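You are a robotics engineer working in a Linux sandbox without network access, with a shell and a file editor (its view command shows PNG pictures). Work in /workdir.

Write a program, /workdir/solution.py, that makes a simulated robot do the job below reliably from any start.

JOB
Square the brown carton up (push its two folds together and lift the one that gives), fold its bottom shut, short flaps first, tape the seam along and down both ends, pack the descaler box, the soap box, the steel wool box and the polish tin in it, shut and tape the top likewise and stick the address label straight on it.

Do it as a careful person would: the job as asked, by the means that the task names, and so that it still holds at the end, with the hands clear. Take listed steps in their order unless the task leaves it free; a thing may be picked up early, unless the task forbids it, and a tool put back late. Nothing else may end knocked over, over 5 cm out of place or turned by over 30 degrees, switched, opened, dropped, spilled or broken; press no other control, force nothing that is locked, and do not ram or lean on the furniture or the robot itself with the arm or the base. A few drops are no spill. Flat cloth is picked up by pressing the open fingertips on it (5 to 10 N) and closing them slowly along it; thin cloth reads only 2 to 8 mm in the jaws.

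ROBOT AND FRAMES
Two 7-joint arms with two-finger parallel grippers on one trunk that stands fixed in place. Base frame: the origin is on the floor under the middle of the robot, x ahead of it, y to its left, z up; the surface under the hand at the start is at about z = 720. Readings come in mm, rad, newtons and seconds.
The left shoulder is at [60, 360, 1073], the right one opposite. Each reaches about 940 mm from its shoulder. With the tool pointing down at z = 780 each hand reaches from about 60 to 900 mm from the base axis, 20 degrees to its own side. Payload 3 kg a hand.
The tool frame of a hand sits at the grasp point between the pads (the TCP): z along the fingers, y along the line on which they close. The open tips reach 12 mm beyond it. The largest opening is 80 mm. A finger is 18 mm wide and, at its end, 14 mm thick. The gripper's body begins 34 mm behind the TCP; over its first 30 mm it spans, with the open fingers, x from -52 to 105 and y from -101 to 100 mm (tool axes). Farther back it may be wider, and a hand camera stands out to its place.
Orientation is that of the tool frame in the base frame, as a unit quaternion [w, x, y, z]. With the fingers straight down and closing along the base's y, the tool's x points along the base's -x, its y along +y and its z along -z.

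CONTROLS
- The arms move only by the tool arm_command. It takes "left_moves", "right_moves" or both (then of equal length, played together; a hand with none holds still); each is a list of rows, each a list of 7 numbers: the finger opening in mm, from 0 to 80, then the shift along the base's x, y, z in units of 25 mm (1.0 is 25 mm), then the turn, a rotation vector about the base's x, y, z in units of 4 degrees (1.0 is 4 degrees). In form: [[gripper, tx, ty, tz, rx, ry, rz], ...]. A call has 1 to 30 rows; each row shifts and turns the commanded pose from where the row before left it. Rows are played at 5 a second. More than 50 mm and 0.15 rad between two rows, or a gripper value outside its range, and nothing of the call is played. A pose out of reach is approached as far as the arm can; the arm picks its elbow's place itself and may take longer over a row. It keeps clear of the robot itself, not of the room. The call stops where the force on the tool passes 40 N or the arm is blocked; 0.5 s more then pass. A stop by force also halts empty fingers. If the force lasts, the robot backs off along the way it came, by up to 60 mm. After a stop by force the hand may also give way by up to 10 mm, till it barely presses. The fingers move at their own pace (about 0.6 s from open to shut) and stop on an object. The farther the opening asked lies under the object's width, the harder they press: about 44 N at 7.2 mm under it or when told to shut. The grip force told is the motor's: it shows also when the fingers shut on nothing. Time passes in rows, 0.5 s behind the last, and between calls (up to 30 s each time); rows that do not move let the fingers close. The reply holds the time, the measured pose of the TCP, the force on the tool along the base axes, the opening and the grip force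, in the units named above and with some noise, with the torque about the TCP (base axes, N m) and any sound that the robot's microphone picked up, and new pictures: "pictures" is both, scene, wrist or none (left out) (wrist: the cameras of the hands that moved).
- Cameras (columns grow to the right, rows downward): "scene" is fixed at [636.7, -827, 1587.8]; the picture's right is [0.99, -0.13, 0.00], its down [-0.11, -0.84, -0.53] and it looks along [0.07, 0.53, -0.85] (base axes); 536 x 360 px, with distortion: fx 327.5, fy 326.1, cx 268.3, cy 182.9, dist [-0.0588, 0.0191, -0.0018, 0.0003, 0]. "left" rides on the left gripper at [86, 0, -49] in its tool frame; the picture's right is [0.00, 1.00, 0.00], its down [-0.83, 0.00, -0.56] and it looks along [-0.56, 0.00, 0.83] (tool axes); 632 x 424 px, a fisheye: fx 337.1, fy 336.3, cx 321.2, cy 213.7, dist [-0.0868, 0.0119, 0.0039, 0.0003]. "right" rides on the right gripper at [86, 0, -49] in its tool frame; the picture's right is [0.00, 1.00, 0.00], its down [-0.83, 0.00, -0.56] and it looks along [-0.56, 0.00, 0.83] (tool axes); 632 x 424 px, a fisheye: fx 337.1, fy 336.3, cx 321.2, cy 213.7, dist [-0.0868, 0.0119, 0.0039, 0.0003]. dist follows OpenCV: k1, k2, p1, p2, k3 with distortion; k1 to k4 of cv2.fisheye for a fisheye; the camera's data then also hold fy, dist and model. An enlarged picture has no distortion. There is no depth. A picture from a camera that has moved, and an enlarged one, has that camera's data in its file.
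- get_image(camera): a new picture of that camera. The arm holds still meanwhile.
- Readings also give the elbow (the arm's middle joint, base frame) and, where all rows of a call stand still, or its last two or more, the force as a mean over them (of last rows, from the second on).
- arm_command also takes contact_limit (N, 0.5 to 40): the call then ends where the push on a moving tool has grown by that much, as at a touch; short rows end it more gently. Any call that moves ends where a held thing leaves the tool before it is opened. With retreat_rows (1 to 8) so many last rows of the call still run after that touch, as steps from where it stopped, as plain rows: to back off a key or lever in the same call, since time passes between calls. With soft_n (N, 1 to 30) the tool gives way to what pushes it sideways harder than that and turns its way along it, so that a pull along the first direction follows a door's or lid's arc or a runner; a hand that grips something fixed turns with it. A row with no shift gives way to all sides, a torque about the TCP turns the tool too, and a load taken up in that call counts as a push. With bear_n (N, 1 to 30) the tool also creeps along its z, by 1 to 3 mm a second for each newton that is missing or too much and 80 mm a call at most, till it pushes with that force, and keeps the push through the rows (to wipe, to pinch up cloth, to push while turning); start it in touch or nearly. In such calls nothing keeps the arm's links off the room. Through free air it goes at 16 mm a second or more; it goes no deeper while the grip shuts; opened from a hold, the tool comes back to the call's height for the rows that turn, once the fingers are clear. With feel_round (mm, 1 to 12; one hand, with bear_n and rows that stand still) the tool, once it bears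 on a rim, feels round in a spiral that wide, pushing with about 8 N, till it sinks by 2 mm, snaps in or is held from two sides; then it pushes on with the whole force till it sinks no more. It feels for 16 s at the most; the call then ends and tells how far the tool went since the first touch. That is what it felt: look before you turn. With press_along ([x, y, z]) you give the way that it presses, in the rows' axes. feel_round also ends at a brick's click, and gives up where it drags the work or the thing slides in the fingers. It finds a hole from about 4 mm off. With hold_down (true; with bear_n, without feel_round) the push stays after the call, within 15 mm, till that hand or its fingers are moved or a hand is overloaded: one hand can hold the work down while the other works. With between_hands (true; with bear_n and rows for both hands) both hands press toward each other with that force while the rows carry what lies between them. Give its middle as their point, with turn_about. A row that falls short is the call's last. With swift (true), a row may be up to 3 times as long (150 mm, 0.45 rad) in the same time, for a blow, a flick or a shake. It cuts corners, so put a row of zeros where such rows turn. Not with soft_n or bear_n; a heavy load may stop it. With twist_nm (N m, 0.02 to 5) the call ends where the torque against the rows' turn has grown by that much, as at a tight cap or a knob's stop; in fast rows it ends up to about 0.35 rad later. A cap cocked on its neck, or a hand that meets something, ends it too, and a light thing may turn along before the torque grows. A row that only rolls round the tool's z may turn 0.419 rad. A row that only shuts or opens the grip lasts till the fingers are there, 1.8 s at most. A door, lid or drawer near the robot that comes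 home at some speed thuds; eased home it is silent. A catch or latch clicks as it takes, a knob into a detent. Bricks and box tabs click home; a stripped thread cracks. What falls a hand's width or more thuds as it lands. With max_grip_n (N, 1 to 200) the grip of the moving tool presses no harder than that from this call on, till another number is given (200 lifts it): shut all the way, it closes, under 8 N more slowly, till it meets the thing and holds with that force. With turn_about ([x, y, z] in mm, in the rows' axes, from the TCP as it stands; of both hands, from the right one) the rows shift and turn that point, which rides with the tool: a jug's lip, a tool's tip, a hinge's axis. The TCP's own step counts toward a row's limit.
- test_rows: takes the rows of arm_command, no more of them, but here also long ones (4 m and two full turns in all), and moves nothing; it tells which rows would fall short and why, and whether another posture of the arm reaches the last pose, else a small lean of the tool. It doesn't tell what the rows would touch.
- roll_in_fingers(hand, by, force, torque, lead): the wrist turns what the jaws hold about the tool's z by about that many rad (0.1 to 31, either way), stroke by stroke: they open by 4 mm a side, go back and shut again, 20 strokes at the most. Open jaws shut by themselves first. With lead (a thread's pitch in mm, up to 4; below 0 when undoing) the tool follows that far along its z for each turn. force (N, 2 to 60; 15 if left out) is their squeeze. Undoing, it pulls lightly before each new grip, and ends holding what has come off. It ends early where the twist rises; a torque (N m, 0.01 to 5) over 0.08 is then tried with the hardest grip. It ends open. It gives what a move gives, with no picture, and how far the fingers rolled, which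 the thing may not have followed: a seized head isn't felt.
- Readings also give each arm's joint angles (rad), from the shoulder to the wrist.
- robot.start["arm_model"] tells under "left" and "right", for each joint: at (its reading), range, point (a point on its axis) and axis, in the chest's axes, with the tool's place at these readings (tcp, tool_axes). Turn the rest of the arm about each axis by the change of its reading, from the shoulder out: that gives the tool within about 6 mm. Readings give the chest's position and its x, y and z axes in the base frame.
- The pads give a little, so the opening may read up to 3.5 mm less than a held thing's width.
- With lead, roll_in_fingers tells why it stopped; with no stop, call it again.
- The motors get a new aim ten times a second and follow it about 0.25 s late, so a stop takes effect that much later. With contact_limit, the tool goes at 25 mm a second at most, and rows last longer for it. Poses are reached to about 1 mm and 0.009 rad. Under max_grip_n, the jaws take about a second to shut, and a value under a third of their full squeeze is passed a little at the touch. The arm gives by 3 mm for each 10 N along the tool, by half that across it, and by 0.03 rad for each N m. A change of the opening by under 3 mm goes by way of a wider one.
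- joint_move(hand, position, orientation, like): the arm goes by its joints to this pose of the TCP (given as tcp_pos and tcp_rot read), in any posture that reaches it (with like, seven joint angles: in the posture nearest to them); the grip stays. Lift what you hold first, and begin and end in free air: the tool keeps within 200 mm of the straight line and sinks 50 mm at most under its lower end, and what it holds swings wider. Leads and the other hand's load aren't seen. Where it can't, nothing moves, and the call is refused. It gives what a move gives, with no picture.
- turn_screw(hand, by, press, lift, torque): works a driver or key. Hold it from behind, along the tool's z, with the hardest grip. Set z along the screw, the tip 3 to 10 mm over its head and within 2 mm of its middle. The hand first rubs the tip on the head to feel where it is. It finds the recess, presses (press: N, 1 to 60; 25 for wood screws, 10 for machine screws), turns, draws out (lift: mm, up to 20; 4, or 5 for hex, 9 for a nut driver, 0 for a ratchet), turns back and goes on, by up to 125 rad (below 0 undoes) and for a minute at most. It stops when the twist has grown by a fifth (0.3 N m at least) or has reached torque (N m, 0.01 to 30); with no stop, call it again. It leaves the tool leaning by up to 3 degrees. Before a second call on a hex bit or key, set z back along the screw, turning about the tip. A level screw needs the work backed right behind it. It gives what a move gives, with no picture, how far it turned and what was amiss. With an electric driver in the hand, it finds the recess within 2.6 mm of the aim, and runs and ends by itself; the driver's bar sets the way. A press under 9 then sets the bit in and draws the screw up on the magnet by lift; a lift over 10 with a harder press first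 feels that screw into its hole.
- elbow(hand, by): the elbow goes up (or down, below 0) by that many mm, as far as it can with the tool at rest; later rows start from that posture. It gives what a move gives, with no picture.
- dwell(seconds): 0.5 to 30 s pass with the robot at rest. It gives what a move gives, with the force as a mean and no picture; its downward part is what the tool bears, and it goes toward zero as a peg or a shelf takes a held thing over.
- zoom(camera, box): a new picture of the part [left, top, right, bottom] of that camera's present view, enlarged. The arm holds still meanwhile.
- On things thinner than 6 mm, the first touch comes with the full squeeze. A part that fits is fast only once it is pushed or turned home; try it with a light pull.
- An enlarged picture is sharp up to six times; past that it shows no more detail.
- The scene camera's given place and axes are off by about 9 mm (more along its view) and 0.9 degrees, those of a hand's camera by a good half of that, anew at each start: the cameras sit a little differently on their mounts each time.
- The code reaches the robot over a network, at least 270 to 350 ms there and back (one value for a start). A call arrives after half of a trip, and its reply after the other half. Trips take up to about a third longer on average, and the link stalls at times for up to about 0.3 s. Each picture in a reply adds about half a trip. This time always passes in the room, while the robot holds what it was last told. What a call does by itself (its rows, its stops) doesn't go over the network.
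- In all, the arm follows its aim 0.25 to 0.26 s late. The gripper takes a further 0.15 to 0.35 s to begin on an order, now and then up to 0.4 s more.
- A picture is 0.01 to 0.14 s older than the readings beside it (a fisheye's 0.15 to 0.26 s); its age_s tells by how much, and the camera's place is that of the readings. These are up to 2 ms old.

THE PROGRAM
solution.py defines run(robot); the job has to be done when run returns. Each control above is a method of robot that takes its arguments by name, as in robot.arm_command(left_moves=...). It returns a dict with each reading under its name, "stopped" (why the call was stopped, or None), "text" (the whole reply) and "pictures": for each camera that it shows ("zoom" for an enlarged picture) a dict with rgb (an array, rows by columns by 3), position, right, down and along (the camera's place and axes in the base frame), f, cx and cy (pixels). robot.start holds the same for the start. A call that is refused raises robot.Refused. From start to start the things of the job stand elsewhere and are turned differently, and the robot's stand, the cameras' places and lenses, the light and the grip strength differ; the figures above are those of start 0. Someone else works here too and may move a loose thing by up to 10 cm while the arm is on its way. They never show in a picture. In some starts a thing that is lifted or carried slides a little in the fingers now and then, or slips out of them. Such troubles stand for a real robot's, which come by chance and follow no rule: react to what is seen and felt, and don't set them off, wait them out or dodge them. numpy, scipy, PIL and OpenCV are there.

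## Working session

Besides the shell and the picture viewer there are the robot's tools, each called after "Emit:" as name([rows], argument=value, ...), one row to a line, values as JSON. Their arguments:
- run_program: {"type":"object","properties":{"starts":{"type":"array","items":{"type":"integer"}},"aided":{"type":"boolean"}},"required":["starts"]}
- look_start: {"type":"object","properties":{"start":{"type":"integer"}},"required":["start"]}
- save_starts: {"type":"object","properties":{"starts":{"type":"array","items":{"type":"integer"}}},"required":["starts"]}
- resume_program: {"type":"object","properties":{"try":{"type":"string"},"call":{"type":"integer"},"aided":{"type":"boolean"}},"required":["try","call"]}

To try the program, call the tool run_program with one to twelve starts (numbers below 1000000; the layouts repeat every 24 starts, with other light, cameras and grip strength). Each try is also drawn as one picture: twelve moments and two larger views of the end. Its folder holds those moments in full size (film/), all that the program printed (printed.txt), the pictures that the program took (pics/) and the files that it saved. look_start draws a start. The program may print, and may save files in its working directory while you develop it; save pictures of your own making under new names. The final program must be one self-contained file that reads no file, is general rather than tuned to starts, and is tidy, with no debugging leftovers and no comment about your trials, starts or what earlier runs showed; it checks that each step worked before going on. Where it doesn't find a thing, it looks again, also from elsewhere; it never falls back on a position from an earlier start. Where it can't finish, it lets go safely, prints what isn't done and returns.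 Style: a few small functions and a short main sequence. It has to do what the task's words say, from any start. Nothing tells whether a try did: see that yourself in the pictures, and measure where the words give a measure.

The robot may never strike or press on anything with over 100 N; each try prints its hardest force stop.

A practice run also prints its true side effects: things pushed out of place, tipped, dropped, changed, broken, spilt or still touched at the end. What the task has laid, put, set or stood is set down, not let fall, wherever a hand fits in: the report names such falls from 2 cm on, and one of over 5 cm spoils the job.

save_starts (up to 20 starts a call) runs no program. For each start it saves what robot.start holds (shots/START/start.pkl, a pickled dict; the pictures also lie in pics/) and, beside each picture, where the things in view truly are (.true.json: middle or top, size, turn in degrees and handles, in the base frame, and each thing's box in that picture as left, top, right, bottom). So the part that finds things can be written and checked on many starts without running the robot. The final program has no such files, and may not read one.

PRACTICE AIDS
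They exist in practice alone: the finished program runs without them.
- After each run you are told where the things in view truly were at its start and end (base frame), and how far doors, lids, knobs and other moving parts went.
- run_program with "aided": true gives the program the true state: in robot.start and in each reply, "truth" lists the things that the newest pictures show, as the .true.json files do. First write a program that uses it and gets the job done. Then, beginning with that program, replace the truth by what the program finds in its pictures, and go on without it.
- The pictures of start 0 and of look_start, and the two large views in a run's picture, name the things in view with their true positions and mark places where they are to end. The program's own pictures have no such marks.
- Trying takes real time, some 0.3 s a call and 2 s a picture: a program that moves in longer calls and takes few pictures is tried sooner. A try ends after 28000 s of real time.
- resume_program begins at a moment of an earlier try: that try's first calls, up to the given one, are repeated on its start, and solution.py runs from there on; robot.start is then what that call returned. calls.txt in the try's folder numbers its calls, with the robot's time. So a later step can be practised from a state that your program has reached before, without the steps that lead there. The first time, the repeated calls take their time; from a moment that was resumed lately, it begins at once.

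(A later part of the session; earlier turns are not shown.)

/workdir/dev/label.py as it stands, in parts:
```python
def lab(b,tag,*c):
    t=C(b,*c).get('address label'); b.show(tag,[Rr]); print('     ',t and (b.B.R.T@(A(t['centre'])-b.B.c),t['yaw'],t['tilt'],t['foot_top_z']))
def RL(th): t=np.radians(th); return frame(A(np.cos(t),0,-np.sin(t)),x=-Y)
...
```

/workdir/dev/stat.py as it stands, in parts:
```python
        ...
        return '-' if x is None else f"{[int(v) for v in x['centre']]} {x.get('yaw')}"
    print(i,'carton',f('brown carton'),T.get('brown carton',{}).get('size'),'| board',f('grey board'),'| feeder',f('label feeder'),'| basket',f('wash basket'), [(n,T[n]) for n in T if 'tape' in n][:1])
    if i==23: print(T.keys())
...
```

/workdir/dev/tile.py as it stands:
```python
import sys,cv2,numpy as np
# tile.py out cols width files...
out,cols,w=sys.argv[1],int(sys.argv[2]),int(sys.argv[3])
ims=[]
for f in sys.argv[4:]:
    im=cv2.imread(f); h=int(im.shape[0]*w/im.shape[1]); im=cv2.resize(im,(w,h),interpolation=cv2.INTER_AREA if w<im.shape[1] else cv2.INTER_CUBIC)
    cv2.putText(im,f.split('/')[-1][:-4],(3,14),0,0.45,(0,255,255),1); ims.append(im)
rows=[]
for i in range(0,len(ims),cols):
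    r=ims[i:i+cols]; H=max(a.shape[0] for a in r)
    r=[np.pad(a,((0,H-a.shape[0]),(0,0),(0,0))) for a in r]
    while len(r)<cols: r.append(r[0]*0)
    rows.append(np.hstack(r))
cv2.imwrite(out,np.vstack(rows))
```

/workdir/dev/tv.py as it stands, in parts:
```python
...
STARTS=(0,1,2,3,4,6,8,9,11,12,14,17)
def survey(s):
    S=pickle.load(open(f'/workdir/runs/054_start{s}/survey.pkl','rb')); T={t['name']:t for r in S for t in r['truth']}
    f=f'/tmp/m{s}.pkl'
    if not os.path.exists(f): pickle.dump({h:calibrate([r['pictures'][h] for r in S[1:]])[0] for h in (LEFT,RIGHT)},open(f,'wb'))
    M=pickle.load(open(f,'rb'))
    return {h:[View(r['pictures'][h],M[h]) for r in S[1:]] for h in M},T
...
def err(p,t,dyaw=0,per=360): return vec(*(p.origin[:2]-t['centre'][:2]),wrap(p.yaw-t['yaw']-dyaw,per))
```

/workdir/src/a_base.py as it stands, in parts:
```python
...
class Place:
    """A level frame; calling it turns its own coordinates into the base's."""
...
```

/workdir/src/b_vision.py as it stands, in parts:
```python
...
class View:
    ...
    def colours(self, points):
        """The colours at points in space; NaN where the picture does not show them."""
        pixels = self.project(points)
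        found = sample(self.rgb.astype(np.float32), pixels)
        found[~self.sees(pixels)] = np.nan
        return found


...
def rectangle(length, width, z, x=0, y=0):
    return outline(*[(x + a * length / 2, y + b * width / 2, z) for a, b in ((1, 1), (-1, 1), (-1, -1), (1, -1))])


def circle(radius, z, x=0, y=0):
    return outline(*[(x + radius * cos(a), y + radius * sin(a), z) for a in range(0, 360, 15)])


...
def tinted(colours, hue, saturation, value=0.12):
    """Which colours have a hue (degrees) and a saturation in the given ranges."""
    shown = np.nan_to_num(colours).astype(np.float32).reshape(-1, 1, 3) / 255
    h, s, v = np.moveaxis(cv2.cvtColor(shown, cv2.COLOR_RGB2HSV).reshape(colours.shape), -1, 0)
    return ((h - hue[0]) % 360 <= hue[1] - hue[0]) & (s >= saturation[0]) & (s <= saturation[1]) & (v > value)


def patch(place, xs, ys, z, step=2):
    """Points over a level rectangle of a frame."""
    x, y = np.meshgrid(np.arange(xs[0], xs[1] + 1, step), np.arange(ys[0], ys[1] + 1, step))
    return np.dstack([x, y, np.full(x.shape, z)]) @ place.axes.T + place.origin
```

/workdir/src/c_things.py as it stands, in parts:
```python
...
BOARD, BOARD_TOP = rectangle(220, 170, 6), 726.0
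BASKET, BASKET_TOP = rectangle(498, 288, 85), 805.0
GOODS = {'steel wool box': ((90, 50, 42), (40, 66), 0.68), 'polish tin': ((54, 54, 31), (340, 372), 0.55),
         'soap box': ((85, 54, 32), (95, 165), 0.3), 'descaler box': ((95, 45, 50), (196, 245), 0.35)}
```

```bash
cd /workdir; cat >> src/c_things.py <<'EOF'

def good_lines(size):
    length, width, height = size
    if length == width:
        return circle(length / 2, height) + circle(length / 2, 0)[::2]
    return rectangle(length, width, height) * 2 + rectangle(length, width, 0)


def densest(view, area, width, hue, saturation, value=0.12):
    """The point of an area (4 mm to a step) round which a colour is densest, and its share there."""
    mask = tinted(view.colours(area), hue, saturation, value).astype(np.float32)
    share = cv2.GaussianBlur(cv2.blur(mask, (width // 4,) * 2), (0, 0), 3)
    return area.reshape(-1, 3)[share.argmax()], share.max()


def find_good(view, name, xs, ys):
    size, hue, saturation = GOODS[name]
    spot, share = densest(view, patch(Place(0, 0, 0, BOARD_TOP), xs, ys, size[2] * 0.8, 4), 52, hue, (saturation, 1))
    if share < 0.12:
        return None
    return fit([view], good_lines(size), Place(*spot[:2], 0, BOARD_TOP), 30, 0 if size[0] == size[1] else 90)

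EOF
cat > dev/t1.py <<'EOF'
exec(open('/workdir/dev/tv.py').read())
E={}
for s in STARTS:
    V,T=survey(s); o=[]; t0=time.time()
    def rep(k,p,t,dyaw=0,per=360):
        if p is None: print('NONE',s,k); return
        e=err(p,t,dyaw,per)
        if 'tin' in k: e[2]=0
        if np.abs(e).max()>5: print('BAD',s,k,e,p.score); return
        E.setdefault(k,[]).append([*e,p.score*100])
    for h,i in ((LEFT,0),(LEFT,2),(LEFT,3)):
        for n in GOODS: rep(f'{n} {h}{i}',find_good(V[h][i],n,(520,880),(-330,T['wash basket']['centre'][1]-150)),T[n],0,180)
    c=np.mean([T[n]['centre'] for n in GOODS],0)
    rep('board',fit([V[LEFT][0]],BOARD,Place(c[0],c[1],0),30,90),T['grey board'],90,180)
    sp,sh=densest(V[LEFT][0],patch(Place(0,0,0,795),(780,980),(-200,T['wash basket']['centre'][1]-150),0,4),72,(0,360),(0,.25),.6); print(s,sp[:2]-T['address label']['centre'][:2],round(sh,2),round(time.time()-t0),end='; ',flush=True)
print()
for k,v in E.items(): v=np.array(v); print(k,'mean',v.mean(0),'sd',v.std(0),'max',np.abs(v-v.mean(0)).max(0),'minscore',v[:,3].min().round())
EOF
python3 dev/t1.py
```

```text
0 [17. 10.] 0.75 4; NONE 1 polish tin left0
1 [10.  3.] 0.88 5; BAD 2 descaler box left0 [-23.2  -3.4   1. ] 0.6007573066276509
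2 [12.  6.] 0.85 5; 3 [5. 1.] 0.9 4; 4 [6. 6.] 0.84 4; NONE 6 polish tin left0
NONE 6 polish tin left3
6 [16.  2.] 0.86 4; BAD 8 descaler box left0 [-23.2  -0.6   2.4] 0.5614129849866142
8 [4. 0.] 0.9 4; NONE 9 steel wool box left0
NONE 9 polish tin left0
BAD 9 descaler box left0 [-24.4   1.6  -0.2] 0.5002726526896482
NONE 9 polish tin left3
9 [15.  2.] 0.86 3; 11 [11. -1.] 0.88 4; 12 [8. 0.] 0.89 4; 14 [  88. -111.] 0.89 6; 17 [2. 2.] 0.91 4; 
steel wool box left0 mean [ 0.  -0.2 -0.1 66.8] sd [0.6 0.8 0.5 2.9] max [1.4 1.2 1.1 5.3] minscore 62.0
polish tin left0 mean [ 0.7 -1.5  0.  69.7] sd [0.9 1.  0.  3.6] max [1.7 1.5 0.  6.6] minscore 65.0
soap box left0 mean [ 0.2 -0.7  0.1 63.1] sd [0.7 1.  0.6 4. ] max [1.2 2.3 1.9 7.7] minscore 59.0
descaler box left0 mean [ 0.3 -0.2 -0.2 64.5] sd [0.7 1.1 0.5 3.8] max [1.3 1.8 1.4 5.4] minscore 59.0
steel wool box left2 mean [ 0.2  0.6  0.1 64.9] sd [0.5 1.3 0.5 3.7] max [0.8 2.9 0.9 8.5] minscore 56.0
polish tin left2 mean [ 0.4 -0.3  0.  64.8] sd [1.  1.2 0.  3.1] max [2.2 2.7 0.  7.5] minscore 57.0
soap box left2 mean [ 0.2 -0.1  0.  60.8] sd [0.6 0.9 0.4 3.9] max [1.2 1.5 0.9 8.9] minscore 52.0
descaler box left2 mean [ 0.1 -0.   0.1 67.4] sd [0.7 1.3 0.6 2.5] max [1.7 2.  1.  4.3] minscore 63.0
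steel wool box left3 mean [-0.3  0.2 -0.1 64.8] sd [0.9 0.8 0.5 5.3] max [ 1.7  1.8  0.8 14.6] minscore 50.0
polish tin left3 mean [ 0.2 -0.5  0.  67.5] sd [1.  1.1 0.  2.6] max [2.6 1.9 0.  4.2] minscore 63.0
soap box left3 mean [ 0.1 -0.5 -0.1 62.4] sd [0.6 0.7 0.6 2.5] max [1.1 1.5 1.  5.8] minscore 59.0
descaler box left3 mean [-0.1 -0.1 -0.  65. ] sd [0.9 0.9 0.5 3.6] max [2.3 1.5 0.9 7.1] minscore 58.0
board mean [ 0.1 -0.4  0.1 66.4] sd [0.8 0.8 0.4 4.7] max [1.4 1.6 0.8 8.5] minscore 60.0
```

```bash
cd /workdir; python3 - <<'EOF'
import re
s=open('src/c_things.py').read()
i=s.index('def densest')
s=s[:i]+'''def find_good(views, name, xs, ys):
    """Looks for a good by its colour, then fits its shape. Glare can hide the colour from one view."""
    size, hue, saturation = GOODS[name]
    area = patch(Place(0, 0, 0, BOARD_TOP), xs, ys, size[2] * 0.8, 4)
    mask = np.max([tinted(view.colours(area), hue, (saturation, 1)) for view in views], 0).astype(np.float32)
    share = cv2.GaussianBlur(cv2.blur(mask, (13, 13)), (0, 0), 3)
    if share.max() < 0.06:
        return None
    spot = area.reshape(-1, 3)[share.argmax()]
    return fit(views, good_lines(size), Place(*spot[:2], 0, BOARD_TOP), 45, 0 if size[0] == size[1] else 90)

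'''
s=s.replace("(340, 372), 0.55","(340, 374), 0.4")
open('src/c_things.py','w').write(s)
EOF
ls runs/046_start21/pics/*right.png runs/043_start21/pics/*right.png runs/044_start21/pics/*right.png | tr '\n' ' '; python3 dev/tile.py view/t.png 3 632 $(ls runs/046_start21/pics/*right.png | sed -n '1p;$p') $(ls runs/041_start21/pics/*right.png | tail -1)
```

```text
runs/043_start21/pics/216_right.png runs/043_start21/pics/221_right.png runs/043_start21/pics/241_right.png runs/044_start21/pics/246_right.png runs/044_start21/pics/266_right.png runs/044_start21/pics/271_right.png runs/044_start21/pics/272_right.png runs/044_start21/pics/281_right.png runs/044_start21/pics/286_right.png runs/044_start21/pics/287_right.png runs/044_start21/pics/296_right.png runs/044_start21/pics/302_right.png runs/044_start21/pics/303_right.png runs/046_start21/pics/247_right.png runs/046_start21/pics/248_right.png runs/046_start21/pics/254_right.png runs/046_start21/pics/267_right.png runs/046_start21/pics/269_right.png runs/046_start21/pics/275_right.png runs/046_start21/pics/284_right.png runs/046_start21/pics/285_right.png runs/046_start21/pics/292_right.png runs/046_start21/pics/300_right.png runs/046_start21/pics/301_right.png runs/046_start21/pics/308_right.png runs/046_start21/pics/316_right.png runs/046_start21/pics/318_right.png 
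```

View /workdir/view/t.png

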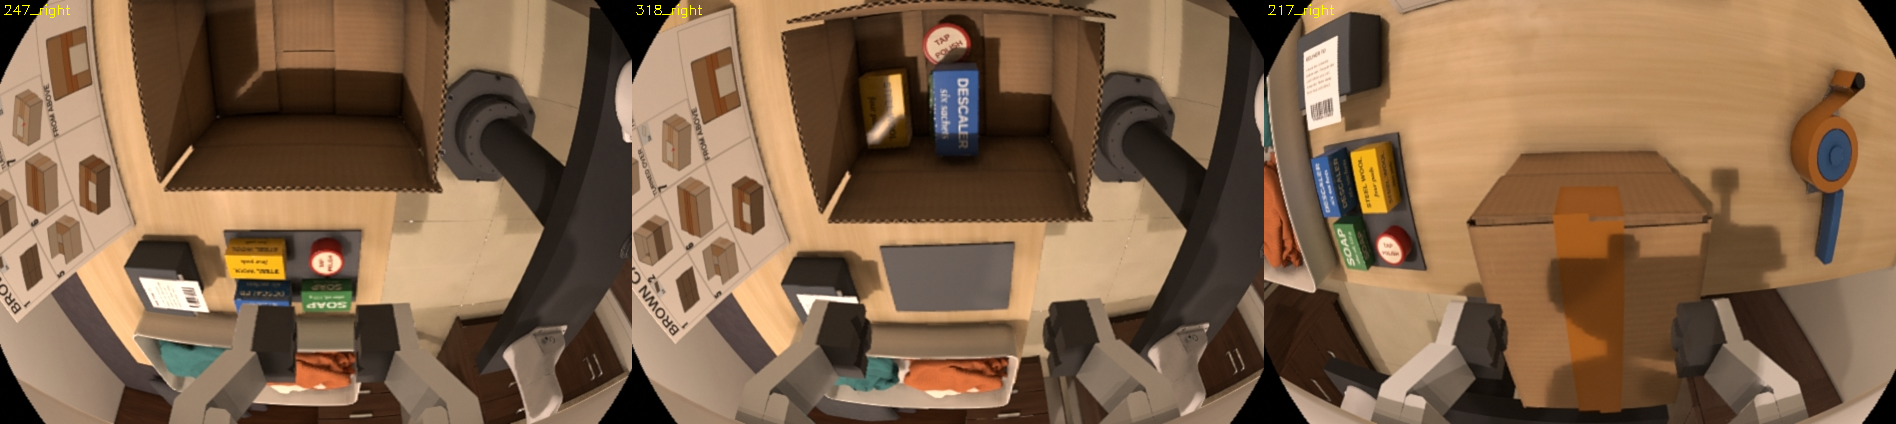

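```bash
cd /workdir && ls && ls src dev && cat src/a_base.py src/b_vision.py src/c_things.py
```

```text
dev
pics
runs
shots
solution.py
src
start0
view
dev:
cl.py
e1.py
flip.py
k1.py
k2.py
kin.py
label.py
lib0.py
mont.py
pack1.py
pack2.py
s12.py
s3.py
s4.py
s5.py
stat.py
t1.py
t_cal.py
tape_a_full.py
tape_b.py
tape_top.py
tile.py
top.py
tp.py
tv.py
u.py
v1.py

src:
a_base.py
b_vision.py
c_things.py
"""Squares a flat carton up, shuts and tapes its bottom, packs it, shuts and tapes its top and labels it.

Lengths are in mm, angles in degrees, forces in N. A carton's own frame has x along its seam.
"""
import itertools

import cv2
import numpy as np
from scipy.optimize import least_squares
from scipy.spatial.transform import Rotation

LEFT, RIGHT = 'left', 'right'
X, Y, Z = np.eye(3)
TABLE = 720.0


class Failed(Exception):
    """A step that could not be done."""


def vec(*values):
    return np.array(values, float)


def unit(v):
    return v / np.linalg.norm(v, axis=-1, keepdims=True)


def sin(angle):
    return np.sin(np.radians(angle))


def cos(angle):
    return np.cos(np.radians(angle))


def rot(axis, angle):
    return Rotation.from_rotvec(unit(axis) * np.radians(angle)).as_matrix()


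def tool(fingers, camera):
    """The tool's axes, given where its fingers point and on which side its camera is."""
    z = unit(fingers)
    x = unit(camera - (camera @ z) * z)
    return np.column_stack([x, np.cross(z, x), z])


def wrap(angle, period=360):
    return (angle + period / 2) % period - period / 2


DOWN, CAMERA_LEFT, CAMERA_RIGHT = tool(-Z, -X), tool(-Z, Y), tool(-Z, -Y)


class Place:
    """A level frame; calling it turns its own coordinates into the base's."""

    def __init__(self, x, y, yaw, z=TABLE, score=0.0):
        self.origin, self.yaw, self.axes, self.score = vec(x, y, z), yaw, rot(Z, yaw), score

    def __call__(self, x, y, z):
        return self.origin + self.axes @ vec(x, y, z)

    def local(self, point):
        return (point - self.origin) @ self.axes

    def near(self, other, shift, turn):
        return np.linalg.norm((self.origin - other.origin)[:2]) < shift and abs(wrap(self.yaw - other.yaw)) < turn


# ---------------------------------------------------------------- pictures

class View:
    """A picture of a hand's camera; mount is how far that camera sits off its given place."""

    def __init__(self, picture, mount):
        self.picture, self.rgb = picture, picture['rgb']
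        given = np.column_stack([picture['right'], picture['down'], picture['along']])
        self.origin = picture['position'] + given @ mount[:3]
        self.axes = given @ Rotation.from_rotvec(np.radians(mount[3:])).as_matrix()
        self.centre, self.focal = vec(picture['cx'], picture['cy']), vec(picture['f'], picture['fy'])
        self.edges = {}

    def _stretch(self, angle):
        k, a2 = self.picture['dist'], angle * angle
        return 1 + a2 * (k[0] + a2 * (k[1] + a2 * (k[2] + a2 * k[3])))

    def project(self, points):
        p = (points - self.origin) @ self.axes
        radius = np.hypot(p[..., 0], p[..., 1]) + 1e-9
        angle = np.arctan2(radius, p[..., 2])
        return self.centre + self.focal * p[..., :2] * (angle * self._stretch(angle) / radius)[..., None]

    def rays(self, pixels):
        p = (pixels - self.centre) / self.focal
        angle = radius = np.hypot(p[..., 0], p[..., 1]) + 1e-9
        for _ in range(10):
            angle = radius / self._stretch(angle)
        return np.concatenate([p * (np.sin(angle) / radius)[..., None], np.cos(angle)[..., None]], -1) @ self.axes.T

    def sees(self, pixels):
        """Which pixels lie in the lens's circle and clear of the open fingers."""
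        u, v = np.moveaxis(pixels - self.centre, -1, 0)
        inside = (pixels > 3).all(-1) & (pixels < vec(*self.rgb.shape[1::-1]) - 4).all(-1) & (u * u + v * v < 315 ** 2)
        return inside & ((v < 85) | (np.abs(u) < 110))

    def colours(self, points):
        """The colours at points in space; NaN where the picture does not show them."""
        pixels = self.project(points)
        found = sample(self.rgb.astype(np.float32), pixels)
        found[~self.sees(pixels)] = np.nan
        return found


def sample(image, pixels):
    """Bilinear lookup."""
    u = np.clip(pixels[..., 0], 0, image.shape[1] - 1.001)
    v = np.clip(pixels[..., 1], 0, image.shape[0] - 1.001)
    i, j = v.astype(int), u.astype(int)
    a, b = (v - i)[..., None], (u - j)[..., None]
    return (image[i, j] * (1 - b) + image[i, j + 1] * b) * (1 - a) + (image[i + 1, j] * (1 - b) + image[i + 1, j + 1] * b) * a


def calibrate(pictures):
    """Finds the camera's mount: the one with which the rays to one spot from different pictures meet."""
    sift, matcher, spots = cv2.SIFT_create(contrastThreshold=0.02), cv2.BFMatcher(), []
    for picture in pictures:
        keys, marks = sift.detectAndCompute(cv2.cvtColor(picture['rgb'], cv2.COLOR_RGB2GRAY), None)
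        pixels = np.array([key.pt for key in keys]) - 0.25
        seen = View(picture, np.zeros(6)).sees(pixels)
        spots.append((pixels[seen], marks[seen]))
    pairs = []
    for i, j in itertools.combinations(range(len(pictures)), 2):
        good = [a for a, b in matcher.knnMatch(spots[i][1], spots[j][1], k=2) if a.distance < 0.75 * b.distance]
        pairs.append((i, j, spots[i][0][[m.queryIdx for m in good]], spots[j][0][[m.trainIdx for m in good]]))

    def misses(mount):
        views, parts = [View(picture, mount) for picture in pictures], []
        for i, j, first, second in pairs:
            base, a, b = unit(views[j].origin - views[i].origin), views[i].rays(first), views[j].rays(second)
            across_a, across_b = np.cross(base, a), np.cross(base, b)
            parts.append(np.sum(across_a * b, -1) / np.sqrt(np.sum(across_a ** 2 + across_b ** 2, -1)) * views[i].focal[0])
        return np.concatenate(parts + [mount / vec(6, 6, 6, 0.6, 0.6, 0.6)])

    mount = np.zeros(6)
    for scale in (4, 1.5, 0.5):
        mount = least_squares(misses, mount, loss='cauchy', f_scale=scale, x_scale=vec(10, 10, 10, 1, 1, 1)).x
    return mount, int(np.sum(np.abs(misses(mount)) < 1))


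def edge_maps(view, spread):
    """For each of eight directions, how clearly an edge runs that way within spread pixels (0 to 1)."""
    if spread not in view.edges:
        if spread:
            disc = cv2.getStructuringElement(cv2.MORPH_ELLIPSE, (2 * spread + 1,) * 2)
            maps = [cv2.dilate(m, disc) for m in edge_maps(view, 0)]
        else:
            light = cv2.GaussianBlur(np.log(view.rgb.astype(np.float32) + 20), (0, 0), 0.7)
            du, dv = cv2.Sobel(light, -1, 1, 0, scale=1 / 8), cv2.Sobel(light, -1, 0, 1, scale=1 / 8)
            across = [np.linalg.norm(dv * cos(a) - du * sin(a), axis=-1) for a in np.arange(8) * 22.5]
            clear = [np.maximum(across[k] - across[k - 4], 0) for k in range(8)]
            seen = view.sees(np.dstack(np.meshgrid(np.arange(light.shape[1]), np.arange(light.shape[0]))))
            maps = [np.where(seen, c / (c + 0.06), 0.1).astype(np.float32) for c in clear]
        view.edges[spread] = np.stack(maps)
    return view.edges[spread]


def outline(*corners):
    """The lines round a polygon."""
    return list(zip(corners, corners[1:] + corners[:1]))


def rectangle(length, width, z, x=0, y=0):
    return outline(*[(x + a * length / 2, y + b * width / 2, z) for a, b in ((1, 1), (-1, 1), (-1, -1), (1, -1))])


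def circle(radius, z, x=0, y=0):
    return outline(*[(x + radius * cos(a), y + radius * sin(a), z) for a in range(0, 360, 15)])


def match(views, lines, poses, spread=0, count=300):
    """How well the lines of a model lie on edges in the views, for each of the poses (x, y, yaw, z)."""
    lines = np.array(lines, float)
    lengths = np.linalg.norm(lines[:, 1] - lines[:, 0], axis=1)
    along = np.interp((np.arange(count) + 0.5) / count * lengths.sum(), np.r_[0, lengths.cumsum()], np.arange(len(lines) + 1))
    start, end = np.moveaxis(lines[along.astype(int)], 1, 0)
    points = start + (end - start) * (along % 1)[:, None]
    total = np.zeros(len(poses))
    for yaw in np.unique(poses[:, 2]):
        chosen = poses[:, 2] == yaw
        placed = points @ rot(Z, yaw).T + poses[chosen][:, None, [0, 1, 3]]
        middle = placed.mean(0)
        for view in views:
            way = view.project(middle + unit(end - start) @ rot(Z, yaw).T) - view.project(middle)
            kind = np.round(np.arctan2(way[:, 1], way[:, 0]) * 8 / np.pi).astype(int) % 8
            maps = edge_maps(view, spread)
            pixels = np.clip(view.project(placed), 0, vec(*maps.shape[:0:-1]) - 1)
            pixels[..., 1] += kind * maps.shape[1]
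            total[chosen] += sample(maps.reshape(-1, maps.shape[2], 1), pixels).mean((1, 2))
    return total / len(views)


def grid(middle, reach, turn, step, turn_step):
    shifts = np.arange(-(reach // step), reach // step + 1) * step
    turns = np.arange(-(turn // turn_step), turn // turn_step + 1) * turn_step
    return middle + np.array(list(itertools.product(shifts, shifts, turns, [0])))


def fit(views, lines, guess, reach, turn):
    """The place of a model within reach and turn of a guess; its score tells how well it lies on edges."""
    turn_step = np.degrees(6 / np.linalg.norm(np.array(lines, float)[..., :2], axis=-1).max())
    poses = grid(vec(*guess.origin[:2], guess.yaw, guess.origin[2]), reach, turn, 5, turn_step)
    scores, found = match(views, lines, poses, 3, 90), []
    for _ in range(5):
        pose = poses[scores.argmax()]
        scores[(np.abs(poses - pose) < vec(8, 8, 1.5 * turn_step, 1)).all(1)] = 0
        for step, spread in ((2, 1), (1, 0), (0.4, 0)):
            nearby = grid(pose, 2 * step, 2 * step * turn_step / 5, step, step * turn_step / 5)
            fine = match(views, lines, nearby, spread)
            pose = nearby[fine.argmax()]
        found.append(Place(*pose, score=fine.max()))
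    return max(found, key=lambda place: place.score)


def tinted(colours, hue, saturation, value=0.12):
    """Which colours have a hue (degrees) and a saturation in the given ranges."""
    shown = np.nan_to_num(colours).astype(np.float32).reshape(-1, 1, 3) / 255
    h, s, v = np.moveaxis(cv2.cvtColor(shown, cv2.COLOR_RGB2HSV).reshape(colours.shape), -1, 0)
    return ((h - hue[0]) % 360 <= hue[1] - hue[0]) & (s >= saturation[0]) & (s <= saturation[1]) & (v > value)


def patch(place, xs, ys, z, step=2):
    """Points over a level rectangle of a frame."""
    x, y = np.meshgrid(np.arange(xs[0], xs[1] + 1, step), np.arange(ys[0], ys[1] + 1, step))
    return np.dstack([x, y, np.full(x.shape, z)]) @ place.axes.T + place.origin


# ---------------------------------------------------------------- the things and how they look

def mirrored(lines, axis):
    flip = np.where(np.arange(3) == axis, -1, 1)
    return list(lines) + [(vec(*a) * flip, vec(*b) * flip) for a, b in lines]


def flat_carton(rise=2.0):
    """The flat carton, about the middle of its lower long wall, with its short walls at an angle."""
    def short(x, s):
        return x, 114 - s * cos(rise), 5.5 + s * sin(rise)

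    def long(x, s):
        return x, short(x, 168)[1] - s, short(x, 168)[2] + 2
    return mirrored([(short(0, 0), short(47, 0)), (short(47, 4), short(131.5, 4)), (short(131.5, 4), short(131.5, 164)),
                     (short(47, 164), short(131.5, 164)), (long(51, 1), long(137, 1)), (long(137, 1), long(137, 235)),
                     (long(0, 235), long(137, 235))], 0)


TAPE_GUN = (rectangle(127, 20, 44, -89, -17) + circle(53.5, 55, 34, 8) + circle(37, 55, 34, 8) + circle(12, 55, 140, -50.5))
LABEL, LABEL_HEIGHT = rectangle(114, 76, 0), 795.0
BOARD, BOARD_TOP = rectangle(220, 170, 6), 726.0
BASKET, BASKET_TOP = rectangle(498, 288, 85), 805.0
GOODS = {'steel wool box': ((90, 50, 42), (40, 66), 0.68), 'polish tin': ((54, 54, 31), (340, 374), 0.4),
         'soap box': ((85, 54, 32), (95, 165), 0.3), 'descaler box': ((95, 45, 50), (196, 245), 0.35)}


def good_lines(size):
    length, width, height = size
    if length == width:
        return circle(length / 2, height) + circle(length / 2, 0)[::2]
    return rectangle(length, width, height) * 2 + rectangle(length, width, 0)


def find_good(views, name, xs, ys):
    """Looks for a good by its colour, then fits its shape. Glare can hide the colour from one view."""
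    size, hue, saturation = GOODS[name]
    area = patch(Place(0, 0, 0, BOARD_TOP), xs, ys, size[2] * 0.8, 4)
    mask = np.max([tinted(view.colours(area), hue, (saturation, 1)) for view in views], 0).astype(np.float32)
    share = cv2.GaussianBlur(cv2.blur(mask, (13, 13)), (0, 0), 3)
    if share.max() < 0.06:
        return None
    spot = area.reshape(-1, 3)[share.argmax()]
    return fit(views, good_lines(size), Place(*spot[:2], 0, BOARD_TOP), 45, 0 if size[0] == size[1] else 90)
```

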